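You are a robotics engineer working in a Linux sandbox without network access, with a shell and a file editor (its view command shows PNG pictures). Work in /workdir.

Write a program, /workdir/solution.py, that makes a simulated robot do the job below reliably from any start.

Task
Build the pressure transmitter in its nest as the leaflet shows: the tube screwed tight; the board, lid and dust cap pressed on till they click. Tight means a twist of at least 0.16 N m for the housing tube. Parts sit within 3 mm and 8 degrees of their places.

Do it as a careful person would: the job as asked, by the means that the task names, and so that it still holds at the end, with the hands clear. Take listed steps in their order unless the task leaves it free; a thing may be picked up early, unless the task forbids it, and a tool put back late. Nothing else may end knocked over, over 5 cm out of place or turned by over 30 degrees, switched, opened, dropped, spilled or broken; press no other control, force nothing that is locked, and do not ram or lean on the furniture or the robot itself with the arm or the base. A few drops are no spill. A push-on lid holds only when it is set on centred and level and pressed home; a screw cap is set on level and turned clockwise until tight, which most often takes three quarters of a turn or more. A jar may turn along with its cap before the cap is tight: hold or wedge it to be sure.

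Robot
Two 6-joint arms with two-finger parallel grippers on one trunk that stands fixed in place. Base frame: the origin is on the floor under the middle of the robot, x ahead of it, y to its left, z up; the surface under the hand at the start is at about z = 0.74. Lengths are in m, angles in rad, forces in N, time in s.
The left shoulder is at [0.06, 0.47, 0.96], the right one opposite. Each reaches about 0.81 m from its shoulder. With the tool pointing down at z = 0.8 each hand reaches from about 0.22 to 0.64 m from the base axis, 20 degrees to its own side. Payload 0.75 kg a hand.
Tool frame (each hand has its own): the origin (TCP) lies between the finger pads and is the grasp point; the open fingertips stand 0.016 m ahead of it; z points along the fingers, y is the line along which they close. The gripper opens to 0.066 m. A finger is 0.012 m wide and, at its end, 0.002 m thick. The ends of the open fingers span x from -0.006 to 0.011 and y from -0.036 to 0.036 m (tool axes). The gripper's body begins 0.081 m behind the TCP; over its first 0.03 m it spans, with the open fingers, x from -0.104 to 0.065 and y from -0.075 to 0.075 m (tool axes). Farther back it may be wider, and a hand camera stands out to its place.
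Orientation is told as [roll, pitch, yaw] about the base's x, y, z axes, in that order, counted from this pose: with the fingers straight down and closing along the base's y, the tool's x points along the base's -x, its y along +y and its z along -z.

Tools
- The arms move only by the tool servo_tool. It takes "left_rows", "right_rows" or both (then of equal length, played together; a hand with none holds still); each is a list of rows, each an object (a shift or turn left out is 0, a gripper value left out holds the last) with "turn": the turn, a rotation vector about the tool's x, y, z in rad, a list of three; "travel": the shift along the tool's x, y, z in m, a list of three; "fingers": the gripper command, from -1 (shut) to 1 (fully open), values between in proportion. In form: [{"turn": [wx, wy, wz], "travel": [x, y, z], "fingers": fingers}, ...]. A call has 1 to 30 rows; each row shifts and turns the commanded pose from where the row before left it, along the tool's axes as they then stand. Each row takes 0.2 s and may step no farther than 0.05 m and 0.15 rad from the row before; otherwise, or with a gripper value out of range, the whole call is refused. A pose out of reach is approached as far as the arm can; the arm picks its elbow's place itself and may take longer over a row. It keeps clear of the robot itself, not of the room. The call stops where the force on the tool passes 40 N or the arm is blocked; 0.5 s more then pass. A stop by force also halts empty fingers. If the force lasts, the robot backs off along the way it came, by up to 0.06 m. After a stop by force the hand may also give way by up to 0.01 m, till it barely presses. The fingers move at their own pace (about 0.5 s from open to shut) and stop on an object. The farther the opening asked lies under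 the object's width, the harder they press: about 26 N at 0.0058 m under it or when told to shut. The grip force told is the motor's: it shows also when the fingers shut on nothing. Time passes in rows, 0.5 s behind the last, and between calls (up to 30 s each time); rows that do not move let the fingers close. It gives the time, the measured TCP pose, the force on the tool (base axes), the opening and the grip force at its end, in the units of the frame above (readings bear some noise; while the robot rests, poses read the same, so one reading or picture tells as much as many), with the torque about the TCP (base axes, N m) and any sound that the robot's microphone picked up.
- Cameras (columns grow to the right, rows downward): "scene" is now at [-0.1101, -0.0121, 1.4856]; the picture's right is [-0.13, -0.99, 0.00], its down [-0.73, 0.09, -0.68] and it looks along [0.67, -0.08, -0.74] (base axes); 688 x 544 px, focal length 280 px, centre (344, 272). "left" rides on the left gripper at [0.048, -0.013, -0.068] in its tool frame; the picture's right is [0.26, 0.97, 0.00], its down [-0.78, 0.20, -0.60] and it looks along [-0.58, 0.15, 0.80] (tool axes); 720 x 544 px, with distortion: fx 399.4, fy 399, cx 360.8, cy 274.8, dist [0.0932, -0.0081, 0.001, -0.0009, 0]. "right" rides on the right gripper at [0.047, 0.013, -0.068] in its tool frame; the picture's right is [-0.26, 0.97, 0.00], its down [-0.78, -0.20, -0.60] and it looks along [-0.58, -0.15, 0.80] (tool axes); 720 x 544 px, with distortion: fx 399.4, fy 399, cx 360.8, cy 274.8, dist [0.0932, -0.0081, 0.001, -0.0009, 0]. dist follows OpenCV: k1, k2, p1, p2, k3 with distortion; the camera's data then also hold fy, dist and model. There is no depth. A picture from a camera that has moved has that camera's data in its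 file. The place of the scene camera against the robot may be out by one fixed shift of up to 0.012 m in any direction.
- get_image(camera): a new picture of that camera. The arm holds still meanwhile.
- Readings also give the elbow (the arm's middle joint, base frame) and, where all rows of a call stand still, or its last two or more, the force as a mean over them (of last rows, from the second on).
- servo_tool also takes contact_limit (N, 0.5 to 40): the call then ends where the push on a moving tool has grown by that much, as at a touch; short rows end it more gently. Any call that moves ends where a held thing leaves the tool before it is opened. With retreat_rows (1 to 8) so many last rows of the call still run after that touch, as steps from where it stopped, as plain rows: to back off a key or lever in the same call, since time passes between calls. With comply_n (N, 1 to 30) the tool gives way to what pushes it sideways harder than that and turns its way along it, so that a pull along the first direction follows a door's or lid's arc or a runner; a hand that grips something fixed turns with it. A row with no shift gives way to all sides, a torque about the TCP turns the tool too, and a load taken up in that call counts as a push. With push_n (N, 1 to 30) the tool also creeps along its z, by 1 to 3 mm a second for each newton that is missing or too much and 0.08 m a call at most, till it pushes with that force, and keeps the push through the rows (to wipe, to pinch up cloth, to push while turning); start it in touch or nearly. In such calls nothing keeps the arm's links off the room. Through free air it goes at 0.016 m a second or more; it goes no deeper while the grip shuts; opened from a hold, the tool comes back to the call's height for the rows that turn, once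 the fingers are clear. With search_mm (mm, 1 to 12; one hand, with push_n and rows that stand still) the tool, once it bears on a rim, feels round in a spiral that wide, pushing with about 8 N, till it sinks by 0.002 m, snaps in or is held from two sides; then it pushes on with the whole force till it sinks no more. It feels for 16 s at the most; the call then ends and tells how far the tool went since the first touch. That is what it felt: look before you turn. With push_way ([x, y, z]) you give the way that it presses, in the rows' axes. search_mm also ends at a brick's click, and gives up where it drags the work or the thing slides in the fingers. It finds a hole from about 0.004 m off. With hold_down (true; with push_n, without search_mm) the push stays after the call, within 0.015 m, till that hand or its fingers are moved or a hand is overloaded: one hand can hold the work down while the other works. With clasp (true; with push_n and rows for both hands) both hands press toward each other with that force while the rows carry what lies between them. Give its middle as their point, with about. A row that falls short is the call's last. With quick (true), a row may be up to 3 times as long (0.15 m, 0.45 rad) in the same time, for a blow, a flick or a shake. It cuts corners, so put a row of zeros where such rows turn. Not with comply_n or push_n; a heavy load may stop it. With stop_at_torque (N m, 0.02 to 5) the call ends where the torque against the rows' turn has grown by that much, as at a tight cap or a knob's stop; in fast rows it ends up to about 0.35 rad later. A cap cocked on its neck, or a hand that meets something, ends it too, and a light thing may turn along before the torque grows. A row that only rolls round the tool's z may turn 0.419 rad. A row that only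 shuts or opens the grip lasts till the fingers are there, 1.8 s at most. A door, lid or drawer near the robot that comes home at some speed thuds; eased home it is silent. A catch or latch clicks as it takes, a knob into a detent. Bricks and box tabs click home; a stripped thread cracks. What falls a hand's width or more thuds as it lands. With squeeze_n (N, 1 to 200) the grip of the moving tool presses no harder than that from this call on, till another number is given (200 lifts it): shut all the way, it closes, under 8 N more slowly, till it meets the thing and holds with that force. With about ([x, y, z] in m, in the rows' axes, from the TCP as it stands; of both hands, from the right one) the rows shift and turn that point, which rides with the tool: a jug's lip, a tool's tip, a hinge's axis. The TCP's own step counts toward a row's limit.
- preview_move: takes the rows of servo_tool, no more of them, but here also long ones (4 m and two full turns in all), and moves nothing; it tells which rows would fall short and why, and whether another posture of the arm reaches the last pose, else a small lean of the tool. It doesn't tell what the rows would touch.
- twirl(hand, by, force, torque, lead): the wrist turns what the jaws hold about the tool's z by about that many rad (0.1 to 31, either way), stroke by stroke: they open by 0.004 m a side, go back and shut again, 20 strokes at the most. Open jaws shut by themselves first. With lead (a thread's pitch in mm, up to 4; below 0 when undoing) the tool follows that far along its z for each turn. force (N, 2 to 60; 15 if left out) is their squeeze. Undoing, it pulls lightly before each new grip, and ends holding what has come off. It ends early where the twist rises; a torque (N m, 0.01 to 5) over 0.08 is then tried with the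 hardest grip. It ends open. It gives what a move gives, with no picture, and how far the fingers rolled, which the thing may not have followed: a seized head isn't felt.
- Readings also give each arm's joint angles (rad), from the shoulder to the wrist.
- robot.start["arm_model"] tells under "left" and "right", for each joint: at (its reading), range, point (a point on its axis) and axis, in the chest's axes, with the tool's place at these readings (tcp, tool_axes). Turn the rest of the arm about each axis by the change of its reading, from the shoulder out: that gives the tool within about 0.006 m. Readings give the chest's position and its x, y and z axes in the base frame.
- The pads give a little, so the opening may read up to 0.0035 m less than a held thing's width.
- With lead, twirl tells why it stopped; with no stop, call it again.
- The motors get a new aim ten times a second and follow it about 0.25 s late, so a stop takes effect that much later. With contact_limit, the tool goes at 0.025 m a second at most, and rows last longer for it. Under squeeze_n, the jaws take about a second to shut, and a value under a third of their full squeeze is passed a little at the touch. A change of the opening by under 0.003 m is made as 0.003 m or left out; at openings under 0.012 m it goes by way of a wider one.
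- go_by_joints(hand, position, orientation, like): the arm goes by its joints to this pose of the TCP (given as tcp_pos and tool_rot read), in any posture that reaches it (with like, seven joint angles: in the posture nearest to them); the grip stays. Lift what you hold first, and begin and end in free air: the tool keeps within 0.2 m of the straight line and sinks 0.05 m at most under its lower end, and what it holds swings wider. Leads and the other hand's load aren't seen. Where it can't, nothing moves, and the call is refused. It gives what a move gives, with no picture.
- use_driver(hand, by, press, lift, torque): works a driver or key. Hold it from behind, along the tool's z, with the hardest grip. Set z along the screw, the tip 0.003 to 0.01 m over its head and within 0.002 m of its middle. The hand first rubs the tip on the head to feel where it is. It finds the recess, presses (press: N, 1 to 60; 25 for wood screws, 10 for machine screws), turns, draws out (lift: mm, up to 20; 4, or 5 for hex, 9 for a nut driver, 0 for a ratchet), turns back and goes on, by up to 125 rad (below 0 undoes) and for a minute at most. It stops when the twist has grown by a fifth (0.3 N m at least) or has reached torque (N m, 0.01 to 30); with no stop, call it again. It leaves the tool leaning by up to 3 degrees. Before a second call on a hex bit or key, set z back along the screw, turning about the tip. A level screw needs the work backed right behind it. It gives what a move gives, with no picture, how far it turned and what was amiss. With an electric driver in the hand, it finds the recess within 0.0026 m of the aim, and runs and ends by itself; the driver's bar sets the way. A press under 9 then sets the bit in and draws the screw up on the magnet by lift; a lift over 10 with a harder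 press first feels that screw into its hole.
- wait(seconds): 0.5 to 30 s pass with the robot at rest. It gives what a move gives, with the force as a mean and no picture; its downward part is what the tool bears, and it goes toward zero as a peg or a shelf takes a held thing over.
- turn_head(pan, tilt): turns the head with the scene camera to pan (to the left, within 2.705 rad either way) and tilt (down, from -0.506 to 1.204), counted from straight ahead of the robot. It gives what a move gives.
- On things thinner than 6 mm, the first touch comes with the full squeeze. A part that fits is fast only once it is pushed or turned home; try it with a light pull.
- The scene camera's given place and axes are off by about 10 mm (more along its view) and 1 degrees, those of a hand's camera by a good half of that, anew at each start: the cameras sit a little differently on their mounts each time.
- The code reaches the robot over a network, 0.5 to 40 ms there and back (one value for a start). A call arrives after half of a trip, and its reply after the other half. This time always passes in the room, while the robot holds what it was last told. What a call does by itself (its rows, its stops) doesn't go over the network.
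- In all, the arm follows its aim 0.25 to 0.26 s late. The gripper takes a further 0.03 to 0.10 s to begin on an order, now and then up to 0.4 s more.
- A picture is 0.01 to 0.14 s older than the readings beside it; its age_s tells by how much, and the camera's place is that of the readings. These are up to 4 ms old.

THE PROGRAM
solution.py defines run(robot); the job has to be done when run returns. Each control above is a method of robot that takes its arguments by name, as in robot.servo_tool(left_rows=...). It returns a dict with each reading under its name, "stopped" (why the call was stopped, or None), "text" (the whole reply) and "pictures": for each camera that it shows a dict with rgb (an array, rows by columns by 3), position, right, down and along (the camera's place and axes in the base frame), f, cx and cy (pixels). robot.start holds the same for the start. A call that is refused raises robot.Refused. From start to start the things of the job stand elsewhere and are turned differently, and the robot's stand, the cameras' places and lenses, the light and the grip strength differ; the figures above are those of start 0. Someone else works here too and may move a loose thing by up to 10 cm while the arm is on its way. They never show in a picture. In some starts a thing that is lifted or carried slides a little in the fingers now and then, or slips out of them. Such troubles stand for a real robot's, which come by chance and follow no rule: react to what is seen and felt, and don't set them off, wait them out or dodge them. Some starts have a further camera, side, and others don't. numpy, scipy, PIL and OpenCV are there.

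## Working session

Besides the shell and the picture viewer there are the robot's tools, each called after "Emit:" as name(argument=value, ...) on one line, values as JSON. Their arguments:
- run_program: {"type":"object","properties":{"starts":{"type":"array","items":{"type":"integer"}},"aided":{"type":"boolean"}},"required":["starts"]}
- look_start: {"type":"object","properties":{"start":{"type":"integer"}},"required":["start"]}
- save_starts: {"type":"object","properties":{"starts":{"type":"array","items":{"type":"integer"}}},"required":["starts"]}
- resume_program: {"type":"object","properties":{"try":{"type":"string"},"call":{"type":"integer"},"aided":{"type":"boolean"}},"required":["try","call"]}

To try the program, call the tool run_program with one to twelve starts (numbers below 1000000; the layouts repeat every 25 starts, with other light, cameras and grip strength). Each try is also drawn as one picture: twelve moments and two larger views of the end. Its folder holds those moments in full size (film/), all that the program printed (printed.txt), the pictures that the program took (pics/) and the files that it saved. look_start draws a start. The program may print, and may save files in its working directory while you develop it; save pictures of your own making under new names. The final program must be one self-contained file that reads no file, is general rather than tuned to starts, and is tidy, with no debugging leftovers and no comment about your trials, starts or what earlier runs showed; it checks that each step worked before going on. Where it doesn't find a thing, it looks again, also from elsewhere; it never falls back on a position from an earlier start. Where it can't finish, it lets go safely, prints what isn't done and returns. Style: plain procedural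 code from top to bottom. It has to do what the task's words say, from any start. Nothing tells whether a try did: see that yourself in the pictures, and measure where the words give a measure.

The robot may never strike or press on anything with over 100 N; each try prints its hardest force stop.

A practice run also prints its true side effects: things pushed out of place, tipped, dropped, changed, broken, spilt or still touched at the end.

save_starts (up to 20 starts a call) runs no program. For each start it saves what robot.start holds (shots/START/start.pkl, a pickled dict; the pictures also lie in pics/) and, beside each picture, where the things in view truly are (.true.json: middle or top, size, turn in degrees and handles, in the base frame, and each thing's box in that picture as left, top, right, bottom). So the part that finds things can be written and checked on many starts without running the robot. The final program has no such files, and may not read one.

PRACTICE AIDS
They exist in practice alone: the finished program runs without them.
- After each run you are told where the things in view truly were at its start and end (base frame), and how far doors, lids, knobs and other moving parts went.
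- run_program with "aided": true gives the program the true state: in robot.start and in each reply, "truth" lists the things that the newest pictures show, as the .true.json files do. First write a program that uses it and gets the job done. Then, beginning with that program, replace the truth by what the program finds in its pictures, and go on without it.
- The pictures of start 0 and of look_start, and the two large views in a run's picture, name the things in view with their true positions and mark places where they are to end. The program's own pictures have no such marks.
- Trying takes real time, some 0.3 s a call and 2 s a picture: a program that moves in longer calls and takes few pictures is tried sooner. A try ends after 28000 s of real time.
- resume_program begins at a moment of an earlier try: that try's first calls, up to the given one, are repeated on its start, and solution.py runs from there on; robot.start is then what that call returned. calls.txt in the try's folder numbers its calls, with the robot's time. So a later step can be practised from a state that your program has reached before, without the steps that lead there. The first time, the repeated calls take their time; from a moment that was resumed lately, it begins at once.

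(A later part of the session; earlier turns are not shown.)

```bash
cd /workdir && cat src/70_plan.py src/90_run.py
```

```text
# ---------------------------------------------------------------- choosing grips

def part(base, rise, entry, near, height, width, stop=0.0, squeeze=200, weight=0.0, clicks=False):
    return SimpleNamespace(base=base, rise=rise * MM, entry=entry * MM, near=near * MM, height=height * MM,
                           width=width * MM, stop=stop * MM, squeeze=squeeze, weight=weight, clicks=clicks)


# In the leaflet's order. Each part sits on its base, its foot this much higher (rise), and is clear of the stack when
# lifted by its entry. It is gripped at a height, across a width, and lowered to so far above its seat (stop); the stack
# guides it once it is near that.
PARTS = {
    "port": part("nest", rise=10.5, entry=25, near=5, height=28, width=41, weight=2.5),
    "gasket": part("port", rise=44.1, entry=8, near=2.5, height=2.2, width=22, stop=2, squeeze=3),
    "cell": part("port", rise=48.8, entry=4, near=2, height=5, width=26),
    "carrier": part("cell", rise=7, entry=7, near=3, height=4.5, width=32),
    "board": part("carrier", rise=11, entry=14, near=4.5, height=25, width=1.6, clicks=True),
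    "tube": part("port", rise=34.2, entry=71, near=2.5, height=46, width=40, stop=4.5, weight=2.0),
    "lid": part("tube", rise=73.1, entry=7, near=4, height=10.5, width=40, clicks=True),
    "cap": part("lid", rise=17, entry=12, near=4.5, height=6, width=17.5, squeeze=15, clicks=True),
}
GAP = 11 * MM
GRIP = np.dtype([("tool", float, (4, 4)), ("width", float), ("cost", float)])


def seat_of(name):
    """Where a part belongs: upright on the axis of its base, and turned like the nest (the board like its carrier).

    The carrier is set a little anticlockwise, since tightening the tube turns the stack by its play in the nest.
    """
    base = state.things[PARTS[name].base]
    yaw = yaw_of(state.things["nest"]) + 2 * DEG * (name == "carrier")
    if name == "board":
        yaw += wrap(yaw_of(base) - yaw, np.pi)
    return shift(*apply(base, [0, 0, PARTS[name].rise])) @ spin(yaw)


def seats_of(name):
    """The seat with each turn about its axis that the part may have."""
    step = 360 if name == "board" else PERIOD.get(name, 15)
    return np.array([seat_of(name) @ spin(angle * DEG) for angle in range(0, 360, step)])


def pinches(name, lying, azimuth, slant):
    """The ways to pinch a part from a direction: a point of the tool, its place on the part, the width and a cost.

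    The fingers should reach well round a part that lies, and stay above the foot of one that stands. The flat gasket
    is taken with the lower corner of the fingertips. The carrier can also be taken by its posts.
    """
    height, width, cost = PARTS[name].height, PARTS[name].width, 0
    if name == "gasket":
        corner = PINCH + MM * np.array([np.clip(slant / 4, -5, 5), 0, 1.6])
        return [(corner, -1.3 * MM * UP, width, 0), (corner, 0 * UP, width, 3)]
    if name == "port" and azimuth % 60 == 0:
        width, cost = 47.4 * MM, 0.7
    ways = []
    for depth, more in ((0.3 * width, 0), (0.15 * width, 3)) if lying else ((0, 0),):
        tips = 5 * MM * abs(np.sin(slant * DEG)) + (1.8 * MM + depth) * np.cos(slant * DEG)
        ways.append((PINCH - depth * UP, max(height, tips + 0.8 * MM) * UP, width, cost + more))
    if name == "carrier" and azimuth % 180 == 90:
        ways.append((PINCH, 18 * MM * UP, 29.4 * MM, 3))
    if name == "carrier" and azimuth % 180 == 0:
        ways += [(PINCH, MM * np.array([x, 0, 18]), 7.9 * MM, 5) for x in (-12.1, 12.1)]
    return ways


@functools.cache
def grips_of(name, lying):
    """The grips in which the fingers can hold a part, with the tool's pose in the part's frame."""
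    grips, step = [], {"board": 180, "port": 30}.get(name, 15)
    for azimuth, slant in itertools.product(range(0, 360, step), range(-180, 180, 6)):
        for point, place, width, cost in pinches(name, lying, azimuth, slant):
            tool = slanted(azimuth * DEG, slant * DEG, place) @ shift(*-point)
            if apply(inverse(tool), SHAPES[name].corners)[:, 2].min() > -0.058:
                grips.append((tool, width, cost))
    return np.array(grips, GRIP)


def strain(hand, poses):
    """How awkward tool poses are for an arm: more near postures that failed, and without bounds out of reach."""
    joints = solve_joints(hand, poses) - state.errors[hand][:6]
    spare = np.minimum(joints - LOWEST, HIGHEST - joints)
    slant = np.arccos(np.clip(-poses[..., 2, 2], -1, 1))
    cost = ((slant / 0.5) ** 2 + (joints[..., 3] / 0.9) ** 2 + (joints[..., 5] / 1.5) ** 2
            + (np.maximum(1.2 - joints[..., 2], 0) / 0.35) ** 2 + (np.maximum(0.75 - joints[..., 2], 0) / 0.06) ** 2
            + (np.maximum(0.3 - spare, 0) ** 2).sum(-1) * 20
            + sum(3 * np.exp(-((joints - failed) ** 2).sum(-1) / 0.3 ** 2) for failed in state.failures[hand]))
    return np.where((spare > 0.04).all(-1) & (slant < 70 * DEG), cost, np.inf)


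def grip_costs(hand, name, poses, grips, lift=0.03):
    """What each grip costs on a part in each pose: the arm's strain, there and higher up, and any lack of room."""
    tools = poses[:, None] @ grips["tool"]
    cost = np.where((np.abs(tools[..., 2, 1]) < 0.55) & (tools[..., 2, 2] < 0), (tools[..., 2, 1] / 0.2) ** 2, np.inf)
    able = np.isfinite(cost)
    if able.any():
        cost[able] += (strain(hand, tools[able]) + strain(hand, shift(z=lift) @ tools[able])) / 2
    widths = np.broadcast_to(grips["width"], cost.shape)
    heights, least = height_map((name, *state.built)), (-0.7 if name == "gasket" else 0.3) * MM
    for width in np.unique(widths[np.isfinite(cost)]):
        able = np.isfinite(cost) & (widths == width)
        fingers = finger_points(width, width + GAP)
        near, far = (headroom(heights, tools[able], fingers, margin) for margin in (2 * MM, 6 * MM))
        body = headroom(height_map((name,)), tools[able], BODY_POINTS, 8 * MM)
        cramped = headroom(state.furniture, tools[able], BODY_POINTS, 24 * MM) < 15 * MM
        cost[able] += np.where((near > least) & (body > 5 * MM), 0, np.inf) + 1.5 * (far < least - MM) + 5 * cramped
    return cost


def skewed(name, pose, skew):
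    return about(middle_of(name, pose), spin(skew)) @ pose


def plan_move(name, start, goals, lift, onward=0.0, skew=0.0):
    """The cheapest way to take a part from a pose to one of the goals, each of which may have an onward cost.

    With a skew, the fingers come down askew and turn the part by that much as they shut.
    """
    start = skewed(name, start, skew)
    grips, best = grips_of(name, leaning(start)), SimpleNamespace(cost=np.inf)
    for hand in HANDS:
        costs = grips["cost"] + grip_costs(hand, name, start[None], grips)[0]
        able = np.isfinite(costs)
        if able.any():
            costs = costs[able] + 1.3 * grip_costs(hand, name, goals, grips[able], lift) + np.reshape(onward, (-1, 1))
            goal, grip = np.unravel_index(costs.argmin(), costs.shape)
            if costs[goal, grip] < best.cost:
                best = SimpleNamespace(cost=costs[goal, grip], name=name, hand=hand, grip=grips[able][grip],
                                       start=start, goal=goals[goal], skew=skew, relay=False)
    return best


def free_rests(name, lean):
    """Poses of a part on places of the mat with room around them: one in the middle and one on each side."""
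    room = cv2.distanceTransform((height_map((name,)) == 0).astype(np.uint8), cv2.DIST_L2, 5) * CELL
    places = np.array(list(itertools.product(np.arange(0.28, 0.5, 0.01), np.arange(-0.4, 0.4, 0.01), [BENCH])))
    room = height_at(room, places) - SHAPES[name].radius
    best = [(np.minimum(room, 0.05) - 0.15 * np.linalg.norm(places - (0.38, y, BENCH), axis=1)).argmax()
            for y in (0, 0.2, -0.2)]
    return np.array([resting(name, lean, yaw * DEG, place) for place in places[best] for yaw in range(0, 360, 30)])


@contextlib.contextmanager
def foreseen(name):
    """For a while, takes the parts before this one to stand in the nest already."""
    things, built = state.things, state.built
    state.things, state.built = dict(things), list(PARTS)[:list(PARTS).index(name)]
    for earlier in state.built[len(built):]:
        state.things[earlier] = seat_of(earlier)
    yield
    state.things, state.built = things, built


def plan_seating(name, start):
    return plan_move(name, start, seats_of(name), PARTS[name].entry + 0.014)


def plan_relay(name):
    """The best move of a part to a free place on the mat, counting what it will cost to seat it from there.

    A part that has fallen over may have to be laid another way round before it can be stood up, or be let go while
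    it still leans a little.
    """
    start, rests = state.things[name], free_rests(name, RESTS[name][0])
    with foreseen(name):
        onward = [min(plan_seating(name, rest).cost, 40) for rest in rests]
    move = plan_move(name, start, rests, 0.03, onward)
    for lean in [30] * (name == "carrier") + RESTS[name][1:]:
        if move.cost > 40 and lean < lean_of(start) / DEG + 10:
            more = free_rests(name, lean)
            onward += [5 + plan_move(name, rest, rests, 0.03, onward).cost for rest in more]
            rests = np.r_[rests, more]
            move = plan_move(name, start, rests, 0.03, onward)
    for skew in (-20, 20):
        if np.isinf(move.cost) and leaning(start):
            move = plan_move(name, start, rests, 0.03, onward, skew * DEG)
    move.relay = True
    return move


def hemmed_in(name):
    """Whether the stack will have grown in the way of nearly every grip on a part when its turn comes."""
    def count():
        grips = grips_of(name, leaning(state.things[name]))
        return sum((grip_costs(hand, name, state.things[name][None], grips) < 20).sum() for hand in HANDS)

    now = count()
    with foreseen(name):
        return count() < min(8, now / 2)


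def plan(name):
    """The next move toward seating a part.

    It goes to its seat or, where that is awkward, to a better place on the mat. Later parts that the stack would hem
    in, and any that leave no room for the fingers, are set aside first.
    """
    later = [other for other in list(PARTS)[list(PARTS).index(name) + 1:]
             if other in LOOSE and state.relays.count(other) < 2]
    for other in later:
        if hemmed_in(other) and np.isfinite((move := plan_relay(other)).cost):
            return move
    move = plan_seating(name, state.things[name])
    if move.cost > 12 and name != "board" and (relay := plan_relay(name)).cost + 3 < move.cost:
        move = relay
    for other in sorted(later, key=lambda other: np.linalg.norm(middle_of(other) - middle_of(name))):
        if np.isinf(move.cost) and np.linalg.norm(middle_of(other) - middle_of(name)) < 0.12:
            move = plan_relay(other)
    if np.isinf(move.cost):
        raise Stuck(f"no grip was found on the {name}")
    return move

# ---------------------------------------------------------------- the job

def begin(robot):
    """Clears the scene camera's view, finds the nest and calibrates both arms on it."""
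    vars(state).update(
        robot=robot, reply=robot.start, clicks=0, on_holder=set(ON_HOLDER), things={}, built=[], relays=[],
        held={}, gripped={}, aim={}, adrift=set(), seat={}, sightings=[], scene_shift=np.zeros(3),
        failures={hand: [] for hand in HANDS},
        errors={hand: np.zeros(18) for hand in HANDS}, lag_change={hand: np.zeros((2, 6)) for hand in HANDS},
        mount={hand: inverse(read_pose(robot.start, hand)) @ view_of(robot.start["pictures"][hand]).pose
               for hand in HANDS})
    for hand in HANDS:
        state.aim[hand] = read_joints(hand)
        swing(hand, parking(hand))
    view, rough = spot_nest()
    state.things["nest"] = rough @ spin(np.pi * (np.sin(yaw_of(rough)) > 0))
    map_furniture(view)
    for hand in HANDS:
        calibrate(hand)
    refine_calibration()
    state.sightings.clear()
    state.scene_shift = (state.things["nest"] - rough)[:3, 3] * [1, 1, 0]
    map_furniture(survey())


def locate(name, last, wish):
    """Finds a part that is not in the fingers: on the stack, on the holder, where it was last, or anywhere else."""
    if np.linalg.norm((last - seat_of(name))[:2, 3]) < 0.04:
        seat = nearest_turn(name, shift(z=PARTS[name].stop * (name == "tube")) @ seat_of(name), last)
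        if inspect(name, seat):
            return
    state.things.pop(name, None)
    if name in ON_HOLDER:
        state.on_holder.add(name)
        if resight(examine("holder", state.things["holder"]) or find("holder"), name):
            return
        state.on_holder.discard(name)
        del state.things[name]
    if not examine(name, resting(name, RESTS[name][0], 0, middle_of(name, last)), wish):
        find(name, last)


def empty(hand):
    """Sets down what a hand still holds, on a free place of the mat or in its slot, and opens the hand."""
    if holds(hand):
        name, in_tool = state.held[hand]
        if name == "board":
            rests = np.array([state.things["holder"] @ ON_HOLDER[name] @ spin(angle) for angle in (0, np.pi)])
        else:
            rests = np.concatenate([free_rests(name, lean) for lean in RESTS[name][:2]])
        grip = np.array([(inverse(in_tool), opening(hand), 0)], GRIP)
        costs = np.minimum(grip_costs(hand, name, rests, grip)[:, 0], 99)
        costs += 0.01 * np.minimum(strain(hand, rests @ inverse(in_tool)), 99)
        park(OTHER[hand])
        for rest in rests[np.argsort(costs)[:3]]:
            with contextlib.suppress(Lost):
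                check_hold(hand)
                return set_down(hand, rest)
    let_go(hand)


def fasten(name, hand, clicks):
    """Finishes a part that is on the stack. Tells whether it is home."""
    if name == "tube":
        return fasten_tube()
    if PARTS[name].clicks and (seated(name) or seated(name, 2.5 * MM)):
        for _ in range(2):
            if state.clicks == clicks:
                press_with_tips(hand, name)
                inspect(name, state.things[name])
        return state.clicks > clicks
    return seated(name)


def check_stack(wish):
    """Looks at the top of the stack while that is still loose. A part that has left its seat is mounted again."""
    if state.built and state.built[-1] in ("port", "gasket", "cell", "carrier"):
        name = state.built.pop()
        last = state.things[name]
        try:
            locate(name, last, wish)
        except Stuck:
            state.things[name] = last
        if seated(name):
            note_built(name)


def mount(name, wish):
    """Makes one move toward mounting a part, and looks at what came of it."""
    check_bench()
    move, clicks, lost = plan(name), state.clicks, False
    try:
        pick(move)
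        (set_down if move.relay else insert)(move.hand, move.goal)
    except Lost:
        lost = move.hand in state.held
        tool = (move.goal if lost else move.start) @ move.grip["tool"]
        state.failures[move.hand].append(solve_joints(move.hand, tool) - state.errors[move.hand][:6])
        empty(move.hand)
    locate(move.name, state.things[move.name], wish)
    if move.name == name and fasten(name, move.hand, clicks):
        note_built(name)
    elif lost and np.linalg.norm((state.things[move.name] - seat_of(name))[:2, 3]) > 0.03:
        check_stack(wish)


def missing():
    return [name for name in PARTS if name not in state.built]


def run(robot):
    try:
        begin(robot)
        take_stock()
        for wish in VIEWPOINTS * 12:
            if missing():
                mount(missing()[0], wish)
    except (Stuck, robot.Refused) as reason:
        print(f"Stopped: {reason}.")
        for hand in list(state.held):
            empty(hand)
    park(*HANDS)
    print(f"Not done: {', '.join(missing())}." if missing() else "The transmitter is built.")
```

```bash
cd /workdir && cat src/35_room.py && cat harness.py full.py && ls -d runs/* tries/* 2>/dev/null | tail -5
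```

```text
# ---------------------------------------------------------------- keeping clear
# The room is a map of heights over the bench. It includes the plate on which the arms stand.

CELL, MAP_CORNER, MAP_SIZE = 2 * MM, np.array([0.0, -0.8]), (500, 800)
CLUTTER = 0.065
PLATE_FRONT, PLATE_HEIGHT = 0.174, 0.1


def along_edges(solid, gap):
    return np.vstack([np.linspace(a, b, int(np.linalg.norm(b - a) / gap) + 2) for a, b in solid.ends])


FINGER_POINTS = along_edges(SHAPES["finger"], 9 * MM)
BODY_POINTS = along_edges(shape(block((-30, 36), (-75, 75), (-110, -81)), block((-105, -55), (-22, 22), (-135, -88)),
                                block((36, 66), (-26, 26), (-95, -64)), block((-35, 35), (-35, 35), (-230, -110))),
                          25 * MM)


def height_at(heights, places):
    cells = np.clip(np.rint((places[..., :2] - MAP_CORNER) / CELL).astype(int), 0, np.array(MAP_SIZE) - 1)
    return heights[cells[..., 0], cells[..., 1]]


def disc_of(radius, cell=CELL):
    return cv2.getStructuringElement(cv2.MORPH_ELLIPSE, (2 * int(round(radius / cell)) + 1,) * 2)


def finger_poses(tool, width):
    return [tool @ frame(np.diag([1.0, side, 1.0]), (0, side * width / 2, 0)) for side in (-1, 1)]


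def finger_points(*widths):
    return np.vstack([apply(pose, FINGER_POINTS) for width in widths for pose in finger_poses(np.eye(4), width)])


def hand_points(width):
    return np.vstack([finger_points(width), BODY_POINTS])


def height_map(skip=(), beside=None, floor=0.0):
    """The heights of the furniture, of the things but those skipped, and of the arm that another moves beside."""
    solids = [apply(pose, solid) for name, pose in state.things.items() if name not in skip
              for solid in SHAPES[name].solids]
    if beside:
        tool = tool_pose(beside)
        arm = [end + block((-1, 1), (-1, 1), (0, 10)) * 0.05 for end in (SHOULDER[beside], apply(tool, [0, 0, -0.2]))]
        solids += [np.vstack(arm), apply(tool, hand_points(OPEN))]
    heights = np.zeros(MAP_SIZE, np.float32)
    for corners in sorted(solids, key=lambda corners: corners[:, 2].max()):
        cells = np.rint((corners[:, :2] - MAP_CORNER) / CELL).astype(np.int32)
        cv2.fillConvexPoly(heights, cv2.convexHull(cells[:, ::-1].copy()), corners[:, 2].max() - BENCH)
    return np.maximum(np.maximum(heights, state.furniture), floor)


def headroom(heights, poses, points, margin):
    """How far these points of the tool stay above what lies within a margin beside them, for each pose."""
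    heights = cv2.dilate(heights, disc_of(margin))
    poses, points = poses.astype(np.float32), points.astype(np.float32)
    places = points @ np.swapaxes(poses[..., :3, :3], -1, -2) + poses[..., None, :3, 3]
    rows, columns = (np.clip((places[..., i] - float(MAP_CORNER[i])) / CELL + 0.5, 0, MAP_SIZE[i] - 1).astype(np.int16)
                     for i in (0, 1))
    return (places[..., 2] - BENCH - heights[rows, columns]).min(-1)


def moving_points(hand):
    points = hand_points(opening(hand))
    if hand in state.held:
        name, in_tool = state.held[hand]
        points = np.vstack([points, apply(in_tool, SHAPES[name].corners)])
    return points


def raised(hand, pose, lift):
    """A pose that is lifted, and drawn in as far as is needed to stay in reach."""
    out = bearing(hand, pose[:3, 3])
    for draw in np.linspace(0, 0.6, 5) * lift:
        lifted = shift(-draw * np.cos(out), -draw * np.sin(out), lift) @ pose
        if motor_joints(hand, lifted)[2] > LOWEST[2] + 0.1:
            break
    return lifted


def way_to(hand, goal):
    """Joint goals that lead to a pose over everything in the way, lifted at both ends as far as is needed."""
    heights, points = height_map(beside=OTHER[hand], floor=CLUTTER), moving_points(hand)
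    start, best = tool_pose(hand), None
    for lifts in sorted(itertools.product((0, 0.015, 0.03, 0.05, 0.08, 0.12, 0.17), repeat=2), key=sum):
        ends = [raised(hand, pose, lift) for pose, lift in zip((start, goal), lifts)]
        way = np.linspace(*(motor_joints(hand, end) for end in ends), 20)
        poses = np.array([chain(hand, true_joints(hand, joints))[0] for joints in way])
        room = headroom(heights, poses, points, 12 * MM).min()
        if way[:, 2].min() > LOWEST[2] - 0.15 and (best is None or room > best[0] + MM):
            best = room, ends
            if room > 10 * MM:
                break
    if best is None or best[0] < 0:
        return None
    first, last = best[1]
    return [motor_joints(hand, pose) for pose in (blend(start, first, 0.5), first, last, blend(last, goal, 0.5), goal)]


def travel(hand, goal):
    """Goes to a pose by a free way.

    The friction of a nearly straight arm reads as a large force and may stop it in free air; it then goes on slowly.
    """
    for step in (0.03, 0.01, 0.01, 0.01, 0.01):
        anchor(hand)
        goals = way_to(hand, goal)
        if goals and follow(hand, goals, step):
            return True
        if not goals or read_joints(hand)[2] > 0.8:
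            break
    return False


def parking(hand):
    return slanted(-0.15 * SIDE[hand], 0, (0.3, 0.45 * SIDE[hand], 1.0))


def park(*hands):
    for hand in hands:
        if np.linalg.norm(tool_pose(hand)[:3, 3] - parking(hand)[:3, 3]) > 0.03 and travel(hand, parking(hand)):
            swing(hand, parking(hand))
"""Development harness: logs replies for replay, draws fits, keeps checkpoints."""
import pickle, cv2, numpy as np, sys, time, os, zlib
np.set_printoptions(precision=2,suppress=True,linewidth=220)
class Logged:
    def __init__(s,robot,n=0):
        s.robot=robot;s.start=robot.start;s.Refused=robot.Refused;s.n=n;s.f=open('replies.pkl','wb');s.truth={}
        s.keep('start',{},robot.start)
    def keep(s,name,kw,r):
        if isinstance(r,dict) and 'pictures' in r and name not in('get_image','start'): r={k:v for k,v in r.items() if k!='pictures'}
        pickle.dump((name,kw,r,),s.f);s.f.flush()
        if isinstance(r,dict):
            t=r.get('truth') or []
            for x in (t['things'] if isinstance(t,dict) else t): s.truth[x['name']]=x
    def __getattr__(s,name):
        def call(**kw):
            s.n+=1
            try: r=getattr(s.robot,name)(**kw)
            except s.Refused as e:
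                s.keep(name,kw,str(e));print('REFUSED',name,e);raise
            s.keep(name,kw,r)
            if isinstance(r,dict) and 'heard:' in r.get('text',''): log(s.n,'HEARD',r['text'].partition('heard:')[2].split('\n')[0])
            return r
        return call
def load(path):
    out=[];f=open(path,'rb')
    while True:
        try: out.append(pickle.load(f))
        except EOFError: return out
class Replay:
    class Refused(Exception): pass
        s.log=load(path);s.start=s.log[0][2];s.i=0
    def __getattr__(s,name):
        def call(**kw):
            s.i+=1
            if s.i>=len(s.log): raise SystemExit('end of log')
            n,k,r=s.log[s.i]
            if n!=name: raise SystemExit(f'replay differs at {s.i}: {n} vs {name}')
            if isinstance(r,str): raise s.Refused(r)
            return r
        return call
def overlay(c,view,bodies,pose=None,screens=(),size=None,scale=1):
    from types import SimpleNamespace
    v=SimpleNamespace(**vars(view));v.pose=view.pose if pose is None else pose
    im=v.rgb[...,::-1].copy();x0=y0=0
    if size:
        m=c.pixels_of(v,c.middle_of(*bodies[0]));x0=int(np.clip(m[0]-size/2,0,im.shape[1]-size));y0=int(np.clip(m[1]-size/2,0,im.shape[0]-size));im=im[y0:y0+size,x0:x0+size]
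    im=cv2.resize(im,None,fx=scale,fy=scale,interpolation=cv2.INTER_CUBIC)
    for i,(n,p) in enumerate(bodies):
        pts,ways=c.outline(v,n,p,[b for j,b in enumerate(bodies) if j!=i]+list(screens),4)
        if not len(pts): continue
        px,ac=c.edge_pixels(v,pts,ways);off,cl=c.snap(v,px,ac,2)
        for q,o,k in zip(px,off,cl):
            q=((q-[x0,y0]+.5)*scale-.5).round().astype(int);cv2.circle(im,(int(q[0]),int(q[1])),1 if scale>1 else 0,(0,255,255) if k>.1 and abs(o)<1 else (255,0,255),-1)
    return im[::-1,::-1].copy()
def instrument(c):
    fit=c.fit;os.makedirs('fits',exist_ok=True)
    def drawn(views,bodies,*a,**k):
        cams=fit(views,bodies,*a,**k);drawn.n+=1
        if getattr(c.state,'quiet',False) or sys._getframe(1).f_code.co_name=='sought' or (sys._getframe(1).f_code.co_name=='fit_stack' and a[0][0]==6) or sys._getframe(1).f_code.co_name=='place_camera': return cams
        ims=[overlay(c,v,[(b.name,b.pose) for b in bodies],cam.pose,k.get('screens',()),320,2) for v,cam in zip(views,cams)]
        im=np.hstack(ims);cv2.putText(im,' '.join(f'{b.name} {b.support:.2f}/{b.count}' for b in bodies),(5,20),0,.6,(0,255,255),2)
        cv2.imwrite(f'fits/{c.state.robot.n:04d}_{drawn.n:03d}_{bodies[0].name}.jpg',im);return cams
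    drawn.n=0;c.fit=drawn
    sought=c.sought
    def shown(views,body,screens):
        b=sought(views,body,screens);drawn.n+=1
        if sys._getframe(1).f_code.co_name!='fit_stack':
            im=np.hstack([overlay(c,v,[(b.name,b.pose)],None,screens,320,2) for v in views]);cv2.putText(im,f'{b.name} {b.support:.2f}/{b.count}',(5,20),0,.6,(0,255,255),2)
            cv2.imwrite(f'fits/{c.state.robot.n:04d}_{drawn.n:03d}_{b.name}.jpg',im)
        return b
    c.sought=shown
def checkpoint(c,tag):
    d={k:v for k,v in vars(c.state).items() if k!='robot'};d['sightings']=[type(v)(**{k:x for k,x in vars(v).items() if k in('hand','joints','seen_from','white')}) for v in d['sightings']];d['reply']={k:v for k,v in d['reply'].items() if k!='pictures'}
    pickle.dump((c.state.robot.n,d),open(f'ck_{tag}.pkl','wb'));log(f'== checkpoint {tag} after call {c.state.robot.n}')
def restore(c,robot,path):
    n,d=pickle.load(open(path,'rb'));c.state.relays=[];c.state.adrift=set();c.state.failures={h:[] for h in c.HANDS};vars(c.state).update(d);c.state.robot=Logged(robot,n)
NAMES={'pressure port':'port','sealing gasket':'gasket','measuring cell':'cell','board carrier':'carrier','circuit board':'board','housing tube':'tube','connector lid':'lid','dust cap':'cap','parts holder':'holder','transmitter leaflet':'leaflet'}
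LOG=None
def log(*a):
    global LOG
    if LOG is None: LOG=open('log.txt','w')
    print(*a,file=LOG,flush=True)
def compare(c,truth,out=print):
    for t in truth.values():
        n=NAMES.get(t['name'])
        if n in c.state.things:
            p=c.state.things[n];lean=np.degrees(c.lean_of(p));yaw=np.degrees(c.yaw_of(p) if lean<45 else np.arctan2(p[1,2],p[0,2]))
            per=360 if lean>45 else c.PERIOD.get(n,1e-9)
            out(f"{n:8s}",np.array(t['centre']),(c.middle_of(n)-t['centre'])*1000,'lean %.1f/%s'%(lean,t['tilt']),'dyaw %.1f'%c.wrap(yaw-t['yaw'],per))

def rel(c,nm,pose):
    return (c.change_of(c.inverse(c.nearest_turn(nm,c.seat_of(nm),pose))@pose)*1000).round(1)
def truth_of(c,nm):
    for k,t in c.state.robot.truth.items():
        if NAMES.get(k)==nm: return f"TRUE {(np.array(t['centre'])*1000).round().astype(int)} yaw {t['yaw']} tilt {t['tilt']}"
    return ''
def trace(c,*names):
    for n in names:
        def wrap(f,n):
            def g(*a,**k):
                st=c.state;h=a[0] if a and isinstance(a[0],str) and a[0] in c.HANDS else a[0].hand if n=='pick' else None;x='';n0=st.robot.n
                try: r=f(*a,**k)
                except (c.Lost,c.Stuck) as e:
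                    log(st.robot.n,n,h or '','RAISED',repr(e),f'w{c.opening(h)*1000:.1f}' if h else '');raise
                if n=='settle': x=f"{st.robot.n-n0} calls {(c.miss_of(a[0],a[1],a[2] if len(a)>2 else c.PINCH)*1000).round(1)}"
                if n=='inch': x=f"{(c.miss_of(a[0],a[1],a[2])*1000).round(1)} z{c.apply(c.tool_pose(h),a[2])[2]*1000:.1f} push {a[3] if len(a)>3 else 0:.0f} F{st.reply[h+'_wrist_force']} w{c.opening(h)*1000:.1f}"
                if n=='bear': x=f"{a[1:]} z{c.apply(c.tool_pose(h),c.PINCH)*1000} F{st.reply[h+'_wrist_force']} twist {c.twist(h):.2f} w{c.opening(h)*1000:.1f}"
                if n=='lower': x=f"{st.robot.n-n0} calls left {r*1000:.1f}";
                if n=='gauge':
                    nm=st.held[h][0];x=f"rel {rel(c,nm,c.held_pose(h))} intool {c.apply(st.held[h][1],[0,0,c.PARTS[nm].height])*1000} axis {(st.held[h][1][:3,2]*1000).round()} sup {st.support:.2f}"
                if n=='fit_stack': st.support=r.support;return r
                if n=='inspect': x=f"{a[0]} rel {rel(c,a[0],st.things[a[0]])} sup {st.support:.2f} {truth_of(c,a[0])}"
                if n=='set_fingers':
                    if a[1]>0: return r
                    x=f"-> {c.opening(h)*1000:.1f} {st.reply[h+'_gripper_force']}N"
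                if n in('resight','examine','find'):
                    nm=a[1] if n=='resight' else a[0];x=f"{nm} {bool(r)} "+(f"{c.middle_of(nm)*1000} lean {np.degrees(c.lean_of(st.things[nm])):.0f} " if nm in st.things else '')+truth_of(c,nm)
                if n=='plan': x=f"{r.name} cost {r.cost:.2f} {r.hand} relay {r.relay} q {c.solve_joints(r.hand,st.things[r.name]@r.grip['tool'])} {c.solve_joints(r.hand,r.goal@r.grip['tool'])} w{r.grip['width']*1000:.0f} skew {r.skew:.2f}"
                if n in('travel','glide','play') and r: return r
                if n=='play': x=(st.reply['stopped'] or st.reply['text'][-300:])[:300].replace('\n',' ')
                if n in('fasten','note_built'): x=a[0]
                log(st.robot.n,n,h or '',r if isinstance(r,(bool,np.bool_)) and n!='resight' else '',x)
                if n=='note_built': checkpoint(c,a[0])
                if n=='take_stock': compare(c,st.robot.truth,log);checkpoint(c,'stock')
                return r
            return g
        setattr(c,n,wrap(getattr(c,n),n))
ALL='inch settle bear lower gauge fit_stack inspect set_fingers resight examine find plan travel glide play watch pick line_up insert set_down empty press_with_tips is_tight screw_tube fasten note_built take_stock'.split()
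def tv(c,r,name):
    r.get_image(camera='scene')
    for k,t in r.truth.items():
        if NAMES.get(k) in name: log('TRUTH',k,t['centre'],t['yaw'],t['tilt'],t.get('foot_top_z'))
import sys; sys.path.insert(0,'/workdir')
import core as c, harness as H, traceback, time, shutil
def run(robot):
    shutil.copy('/workdir/core.py','core_used.py')
    r=H.Logged(robot);c.state.robot=r;t=time.time()
    H.instrument(c);H.trace(c,*H.ALL)
    try: c.run(r)
    except Exception: H.log(traceback.format_exc());traceback.print_exc()
    H.log('END',c.state.built,r.n,'calls',round(time.time()-t),'s; clock',c.state.reply['clock'])
runs/052_start74
runs/052_start80
runs/052_start81
runs/052_start83
runs/052_start84
```

```bash
cd /workdir && ls && cat t29.py ck.py
```

```text
__pycache__
build.py
bundle.pkl
bundle.py
ck.py
collect.py
core.py
crop.py
crop2.py
dev.py
dims.py
drop.py
ed.py
errm.py
exp.py
fing.py
fing2.py
fing3.py
full.py
grab.py
harness.py
jm.py
kin.py
lagdata.py
lagplot.py
mont.py
nests.json
nests.py
ov.py
pic.py
pics
plot.py
prof.py
rp.py
runs
shapes.py
shots
solution.py
src
start0
stiff.py
summ.py
t1.py
t10.py
t11.py
t12.py
t13.py
t14.py
t15.py
t16.py
t17.py
t18.py
t19.py
t2.py
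t20.py
t21.py
t22.py
t23.py
t24.py
t25.py
t26.py
t27.py
t28.py
t29.py
t3.py
t30.py
t31.py
t32.py
t33.py
t34.py
t4.py
t5.py
t6.py
t7.py
t8.py
t9.py
tab.py
tru.py
txt.py
v
vis.py
import harness as H, numpy as np, glob, sys, pickle,re
def light(path):
    out=[];f=open(path,'rb')
    while True:
        try: n,k,r=pickle.load(f)
        except EOFError: return out
        if isinstance(r,dict): r.pop('pictures',None)
        out.append((n,k,r))
res={}
for p in [] if __name__!="__main__" else sorted(sum([glob.glob(f'runs/{g}/log.txt') for g in sys.argv[1:]],[])):
    L=light(p.replace('log.txt','replies.pkl'));name=None;low=None
    for l in open(p):
        w=l.split()
        if len(w)<3 or not w[0].isdigit(): continue
        if w[1]=='plan': name=w[2]
        if w[1]=='lower' and name in('board','lid','cap'): low=int(w[0]);h=w[2]
        if w[1]=='bear' and '(1,)' in l and low:
            m=int(w[0]);a=L[low][2];b=L[m][2];d=(np.array(b[h+'_tcp_pos'])-a[h+'_tcp_pos'])*1000
            snap=[i-low for i in range(low-3,m+1) if 'snap' in L[i][2].get('text','')]
            sl=np.degrees(np.arccos(np.cos(a[h+'_tool_rot'][0])*np.cos(a[h+'_tool_rot'][1])))
            res.setdefault(name,[]).append(f"{p[5:8]}_{p.split('start')[1].split('/')[0]} n{m-low-1} s{snap} dz{d[2]:.0f} dr{np.hypot(*d[:2]):.0f} g{a[h+'_gripper_force']:.0f} a{sl:.0f}");low=None
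for k,v in res.items():
    print(k)
    for i in range(0,len(v),4): print('  ',' | '.join(x.ljust(40) for x in v[i:i+4]))
"""ck.py run tag call : replays from a checkpoint up to a call and saves the state there."""
import sys,importlib.util,os,pickle
os.environ['OPENBLAS_NUM_THREADS']='1'
run,tag,N=sys.argv[1],sys.argv[2],int(sys.argv[3])
spec=importlib.util.spec_from_file_location('c',f'runs/{run}/core_used.py');c=importlib.util.module_from_spec(spec);spec.loader.exec_module(c)
n,d=pickle.load(open(f'runs/{run}/ck_{tag}.pkl','rb'));vars(c.state).update(d)
class Stream:
    class Refused(Exception): pass
    def __init__(s,p,n):
        s.f=open(p,'rb');s.start=pickle.load(s.f)[2];s.n=n
        for _ in range(n): pickle.load(s.f)
    def __getattr__(s,name):
        def call(**kw):
            k,_,r=pickle.load(s.f);s.n+=1
            if k!=name: raise SystemExit(f'differs {s.n}')
            if s.n==N:
                if name!='get_image': c.state.reply=r
                pickle.dump((N,{k:v for k,v in vars(c.state).items() if k!='robot'}),open(f'runs/{run}/ck_{N}.pkl','wb'));raise SystemExit('saved')
            return r
        return call
c.state.robot=Stream(f'runs/{run}/replies.pkl',n)
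for i in range(len(c.state.built)+len(c.state.relays),40):
    if c.missing(): c.mount(c.missing()[0],c.VIEWPOINTS[i%3])
```

```bash
cd /workdir && awk '$1>=225 && $1<=335' runs/052_start62/log.txt | cut -c1-190 | head -120
```

```text
225 inch left True [-0.2  1.3 -0.7 10.1  1.6  6.2] z771.5 push 0 F[0.9, -2.6, -1.9] w32.9
226 inch left True [-1.  -0.8 -0.1  3.8  3.7 -4. ] z770.8 push 0 F[0.0, 0.7, 1.3] w32.9
227 inch left True [ 0.5 -1.   0.1 -2.3  1.7  3.5] z770.7 push 0 F[0.4, -1.2, -3.3] w32.9
228 inch left True [ 0.7 -0.9  0.1 -2.3 -0.2  3.8] z770.7 push 0 F[-2.1, 3.4, -1.1] w32.9
229 inch left True [ 0.6 -0.6 -0.1 -1.8  0.3  4. ] z770.9 push 0 F[-0.3, 1.2, -1.0] w32.9
230 bear left True (0,) z[318.84 130.22 770.98] F[0.1, -0.1, -2.2] twist 0.02 w32.9
230 settle left True 12 calls [ 0.5 -0.5 -0.2 -1.5  0.5  4. ]
231 set_fingers left True -> 21.1 3.6N
232 pick left  
234 watch left True 
236 gauge left True rel [-0.8  1.3 28.6  6.2 -5.5 -0. ] intool [ 6.75 -0.1  15.26] axis [-405.    3. -914.] sup 1.00
237 inch left True [  0.    0.3 -10.8   4.5   2.    5. ] z816.0 push 0 F[2.2, -2.4, 3.8] w21.1
238 inch left True [-0.2 -0.  -1.6  1.8  0.1  3.9] z806.8 push 0 F[2.9, -3.0, 2.9] w21.1
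239 bear left True (0,) z[449.53 -54.19 809.06] F[0.1, 0.0, -1.2] twist -0.06 w21.1
240 inch left True [ 0.9 -1.7  3.3 -2.2 -0.4  3.6] z801.9 push 0 F[4.3, -4.9, 2.6] w21.1
241 inch left True [ 0.1 -0.5  1.6 -3.1 -1.1  3.4] z803.6 push 0 F[-10.4, 14.9, 0.9] w21.1
242 bear left True (0,) z[449.68 -53.85 804.72] F[6.0, -8.4, -2.1] twist -0.07 w21.1
243 inch left True [-0.  -0.5 -3.3  5.6  5.7  2.5] z808.5 push 0 F[13.1, -16.4, -3.2] w21.1
244 inch left True [ 0.5 -1.1 -0.3 -0.   0.2  2.2] z805.4 push 0 F[-10.3, 13.6, 1.2] w21.1
245 inch left True [ 0.7 -0.9 -0.3  0.6 -1.2  2.3] z805.5 push 0 F[-1.5, 1.7, 1.8] w21.1
246 inch left True [ 1.  -0.9  0.8 -0.1 -2.5  2.3] z804.3 push 0 F[-5.5, 6.8, 2.5] w21.1
247 inch left True [ 0.8 -1.4  2.2 -3.4 -1.5  2.6] z803.0 push 0 F[-9.0, 12.2, 2.4] w21.1
248 inch left True [-0.  -0.5  1.3 -4.8 -3.7  3.2] z803.9 push 0 F[-10.7, 13.8, 0.8] w21.1
249 bear left True (0,) z[449.29 -53.94 805.34] F[8.2, -11.6, -0.3] twist -0.01 w21.1
250 inch left True [ 1.1 -1.5  2.3 -8.2 -6.9  3.3] z802.9 push 0 F[1.4, -1.1, -6.1] w21.1
251 inch left True [ 0.6 -0.9 -0.5 -5.4 -4.6  3.3] z805.7 push 0 F[9.5, -12.3, -5.0] w21.1
252 bear left True (0,) z[449.84 -53.53 809.03] F[-3.7, 3.9, -0.8] twist 0.04 w21.1
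253 inch left True [  1.5  -1.8   5.  -10.4  -9.7   1.4] z800.2 push 0 F[-9.3, 13.2, 3.8] w21.1
254 inch left True [ 0.9 -0.4  2.2 -3.6 -5.   0.8] z803.0 push 0 F[1.9, -3.1, -5.7] w21.1
255 bear left True (0,) z[448.31 -56.27 807.06] F[-0.2, 1.4, -0.5] twist -0.02 w21.1
256 inch left True [ 1.2  0.4 -0.6 -3.4 -6.2  4.2] z805.7 push 0 F[-5.5, 7.2, -0.3] w21.1
257 bear left True (0,) z[449.86 -55.69 809.33] F[-4.6, 6.7, -1.4] twist -0.09 w21.1
257 settle left True 21 calls [ 0.6  0.4 -1.3 -3.5 -3.3  4.7]
259 gauge left True rel [   0.7   -0.3   12.7  166.2 -167.    -1.2] intool [ 6.71 -0.09 15.02] axis [-176.    0. -984.] sup 1.00
260 inch left True [  2.6  -4.5  -0.1 116.7  27.9  -4.3] z805.3 push 0 F[-12.4, 15.0, 1.0] w21.1
261 inch left True [  9.7  -9.3   1.5  26.6   8.2 -12.9] z803.7 push 0 F[-9.0, 10.6, 0.8] w21.1
262 inch left True [ 33.7 -44.2  21.1 -19.1 -16.  -18.8] z784.1 push 0 F[12.7, -17.0, -3.5] w21.1
263 inch left True [ 26.8 -34.8  13.6  -1.9  -1.    4. ] z791.5 push 0 F[-10.5, 14.6, 0.9] w21.1
264 inch left True [ 20.2 -27.3   5.5  -2.3  -1.4   7.5] z799.7 push 0 F[-11.7, 14.7, 1.1] w21.1
265 inch left True [ 13.2 -19.8  -0.8  -1.1   0.8   4.4] z806.0 push 0 F[-12.5, 15.0, 0.1] w21.1
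266 inch left True [  8.8 -15.8   0.6  -0.3   1.4   6.2] z804.5 push 0 F[-5.1, 6.0, 1.7] w21.1
267 inch left True [ 49.  -75.4  20.5 -19.8 -15.8 -23.5] z784.7 push 0 F[10.6, -12.7, -3.7] w21.1
268 inch left True [ 39.4 -68.5  10.4  -1.4   1.1   3.9] z794.7 push 0 F[-8.4, 11.0, 1.2] w21.1
269 inch left True [ 29.7 -61.7   1.3  -0.9   1.5   5.2] z803.8 push 0 F[-10.0, 11.9, 0.5] w21.1
270 inch left True [ 20.6 -54.1   0.7  -2.4  -0.    5.7] z804.4 push 0 F[-11.2, 14.1, 0.3] w21.1
271 inch left True [ 12.6 -45.7   1.7  -2.6  -0.3   7.4] z803.4 push 0 F[-12.0, 15.0, 1.8] w21.1
272 inch left True [  4.2 -36.3   0.4  -1.3  -0.2   2. ] z804.8 push 0 F[-13.0, 15.5, 0.8] w21.1
273 inch left True [ -0.9 -28.5   0.6   0.   -1.   -0.9] z804.5 push 0 F[-11.7, 15.8, 0.5] w21.1
274 inch left True [  0.3 -21.5   0.    7.4   4.1   1.8] z805.1 push 0 F[-7.0, 10.1, 1.2] w21.1
275 inch left True [  6.2 -26.4  13.  -12.8 -11.1 -11.9] z792.2 push 0 F[10.4, -14.0, -1.4] w21.1
276 inch left True [  2.6 -20.7   6.2   2.3   4.3   4.3] z798.9 push 0 F[-9.2, 10.9, 1.2] w21.1
277 play left False stopped in row 2 (left hand): the force on the tool passed its limit at 40 N (the readings are from after the stop); the commanded pose is now the measured one
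277 inch left False [  4.7 -22.9  11.9  -5.4  -3.3  -0.9] z793.2 push 0 F[3.6, -4.9, 1.7] w21.1
277 settle left False 18 calls [  4.7 -22.9  11.9  -5.4  -3.3  -0.9]
279 gauge left True rel [ -20.5  -10.1    1.2   98.8 -100.5   -0.4] intool [ 6.48 -0.14 13.  ] axis [  -30.     0. -1000.] sup 0.77
281 inch left True [ 64.4 -96.9  19.6  16.1  -9.8 -29.6] z785.5 push 0 F[10.4, -12.4, -3.7] w21.1
282 inch left True [ 57.2 -87.8  10.4   3.1   3.    1.3] z794.7 push 0 F[-8.8, 11.7, 1.3] w21.1
283 inch left True [ 51.2 -79.4   2.   -3.2  -2.3   2.1] z803.1 push 0 F[-9.4, 12.3, 0.6] w21.1
284 inch left True [ 42.9 -72.2   0.9  -3.4  -2.8  -0.5] z804.1 push 0 F[-11.2, 13.0, 0.5] w21.1
285 inch left True [ 36.  -65.1   1.1  -3.6  -3.1  -2.6] z804.0 push 0 F[-11.7, 14.4, 1.3] w21.1
286 inch left True [ 29.5 -57.3   0.1   0.3   0.2  -6. ] z805.0 push 0 F[-12.6, 16.5, 0.2] w21.1
287 inch left True [ 23.  -51.7   0.7  -2.   -1.6  -5.7] z804.4 push 0 F[-12.4, 14.7, 0.4] w21.1
288 inch left True [ 17.8 -48.3   0.6  -1.3  -1.1  -2.9] z804.4 push 0 F[-5.8, 7.2, 2.4] w21.1
289 inch left True [ 49.6 -89.8  16.9 -16.7 -12.7 -17.6] z788.2 push 0 F[12.3, -13.8, -3.6] w21.1
290 inch left True [ 41.7 -83.3   7.8   2.6   2.5   1.2] z797.3 push 0 F[-10.0, 11.5, 1.0] w21.1
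291 inch left True [ 34.9 -77.2   1.4  -3.3  -2.4  -1.3] z803.6 push 0 F[-10.1, 13.4, 0.3] w21.1
292 inch left True [ 28.9 -69.3   0.7  -2.7  -2.   -0.6] z804.4 push 0 F[-11.6, 15.0, 1.4] w21.1
293 inch left True [ 21.1 -63.2   1.3  -3.4  -1.9  -2.3] z803.8 push 0 F[-12.1, 15.7, 0.4] w21.1
294 inch left True [ 14.2 -57.1   1.4  -3.9  -1.9  -1.1] z803.7 push 0 F[-12.2, 15.0, 1.1] w21.1
295 inch left True [ 10.5 -53.3   1.5   0.    1.1  -2.6] z803.6 push 0 F[-5.7, 6.9, 2.0] w21.1
296 inch left True [  49.7 -103.8   20.8  -17.1  -14.9  -14.3] z784.3 push 0 F[10.2, -13.4, -3.7] w21.1
297 inch left True [ 41.4 -95.1  13.8   1.9   1.    2.2] z791.3 push 0 F[-9.6, 10.8, 0.4] w21.1
298 inch left True [ 34.5 -86.6   6.7   1.6   0.7   2.7] z798.3 push 0 F[-9.9, 12.2, 1.4] w21.1
299 inch left True [ 25.6 -80.7   1.1   1.9  -1.1  -1.8] z804.0 push 0 F[-10.8, 13.8, 0.1] w21.1
300 inch left True [ 18.3 -73.7   0.9  -4.1   0.5  -0.6] z804.2 push 0 F[-12.0, 14.3, 0.0] w21.1
300 settle left False 21 calls [ 18.3 -73.7   0.9  -4.1   0.5  -0.6]
302 gauge left True rel [ -66.2  -36.8    9.5  124.5 -115.6   -0.6] intool [ 6.63 -0.19 13.58] axis [ 143.   -5. -990.] sup 0.89
303 inch left True [ 20.2 -80.    0.2  57.4   2.6   4.9] z805.0 push 0 F[-5.6, 6.6, 1.8] w21.1
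304 inch left True [ 176.6 -266.1   31.    -5.1  -15.5  -60.4] z774.1 push 0 F[5.0, -6.0, -3.6] w21.1
305 inch left True [ 164.7 -255.1   21.1    6.3    6.2    0.8] z784.1 push 0 F[-1.1, 1.4, -5.4] w21.1
306 inch left True [ 154.2 -246.3   14.2   -2.6    6.3    3. ] z790.9 push 0 F[-5.8, 6.5, 1.9] w21.1
307 inch left True [ 144.5 -237.7    6.9    2.7   -1.8   -4.5] z798.3 push 0 F[-4.8, 6.6, 1.7] w21.1
308 inch left True [ 135.2 -228.9    0.3   -0.7    2.6    0.4] z804.8 push 0 F[-5.5, 7.5, 0.5] w21.1
309 inch left True [ 126.6 -219.2    0.8   -3.4    1.2   -0.2] z804.4 push 0 F[-6.0, 6.4, 0.5] w21.1
310 inch left True [ 118.3 -209.    -0.1    0.7    1.9    2.4] z805.3 push 0 F[-5.2, 6.5, 1.1] w21.1
311 inch left True [ 110.5 -199.9   -1.     0.3    1.9    1.3] z806.1 push 0 F[-5.1, 8.0, 1.1] w21.1
312 inch left True [ 103.1 -192.3   -1.    -3.3   -0.6   -1.5] z806.1 push 0 F[-6.5, 7.7, 1.1] w21.1
313 inch left True [  95.5 -184.9   -0.5   -3.4   -0.1   -4. ] z805.7 push 0 F[-6.9, 7.8, 0.1] w21.1
314 inch left True [  87.9 -176.5   -0.     0.6   -0.    -2.3] z805.2 push 0 F[-6.8, 8.4, 1.0] w21.1
315 inch left True [  80.  -169.1    0.4    0.2   -1.    -1.7] z804.8 push 0 F[-7.3, 8.5, 0.2] w21.1
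316 inch left True [  72.  -161.9    1.2   -3.7    3.1    2. ] z804.0 push 0 F[-8.5, 8.6, 0.4] w21.1
317 inch left True [  64.6 -154.6   -0.1   -0.8    1.8   -3.5] z805.2 push 0 F[-7.7, 9.2, 1.0] w21.1
318 inch left True [  57.6 -146.7    0.7    1.4    1.2   -0.8] z804.5 push 0 F[-9.0, 9.5, 0.7] w21.1
319 inch left True [  51.  -139.9   -0.2    2.1    1.8   -1.2] z805.3 push 0 F[-9.4, 9.8, 0.6] w21.1
320 inch left True [  44.4 -132.1    0.1   -3.3   -2.7   -3.4] z805.0 push 0 F[-10.0, 12.1, 0.6] w21.1
321 inch left True [  37.  -123.9    0.6   -3.2   -1.7   -4.5] z804.5 push 0 F[-10.7, 13.0, 0.8] w21.1
322 inch left True [  29.1 -115.8   -0.6   -2.5   -1.2   -6.3] z805.8 push 0 F[-12.8, 14.3, -0.1] w21.1
322 settle left False 20 calls [  29.1 -115.8   -0.6   -2.5   -1.2   -6.3]
324 gauge left True rel [-104.3  -57.9    8.6   57.2  -56.9   -0.1] intool [ 6.26 -0.39 16.49] axis [ 225.   -6. -974.] sup 0.98
324 line_up left True 
325 inch left True [  27.7 -112.3   -0.1    1.1   -2.7    1.7] z801.0 push 0 F[-10.7, 12.6, 0.6] w21.1
326 inch left True [  26.8 -111.5   -0.     4.1    0.8   -1.5] z799.0 push 0 F[-11.6, 12.9, 0.2] w21.1
327 inch left True [  28.  -114.2    6.5   -7.7   -2.9   -1.8] z790.5 push 0 F[-2.7, 3.6, -0.7] w21.1
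327 lower left  3 calls left -5.7
329 insert left  
334 examine   holder True [311.72 139.9  756.13] lean 0 TRUE [312 142 757] yaw -64.0 tilt 0
334 resight   gasket False [315.96 130.98 770.75] lean 0 TRUE [421  65 742] yaw -105.0 tilt 0
```

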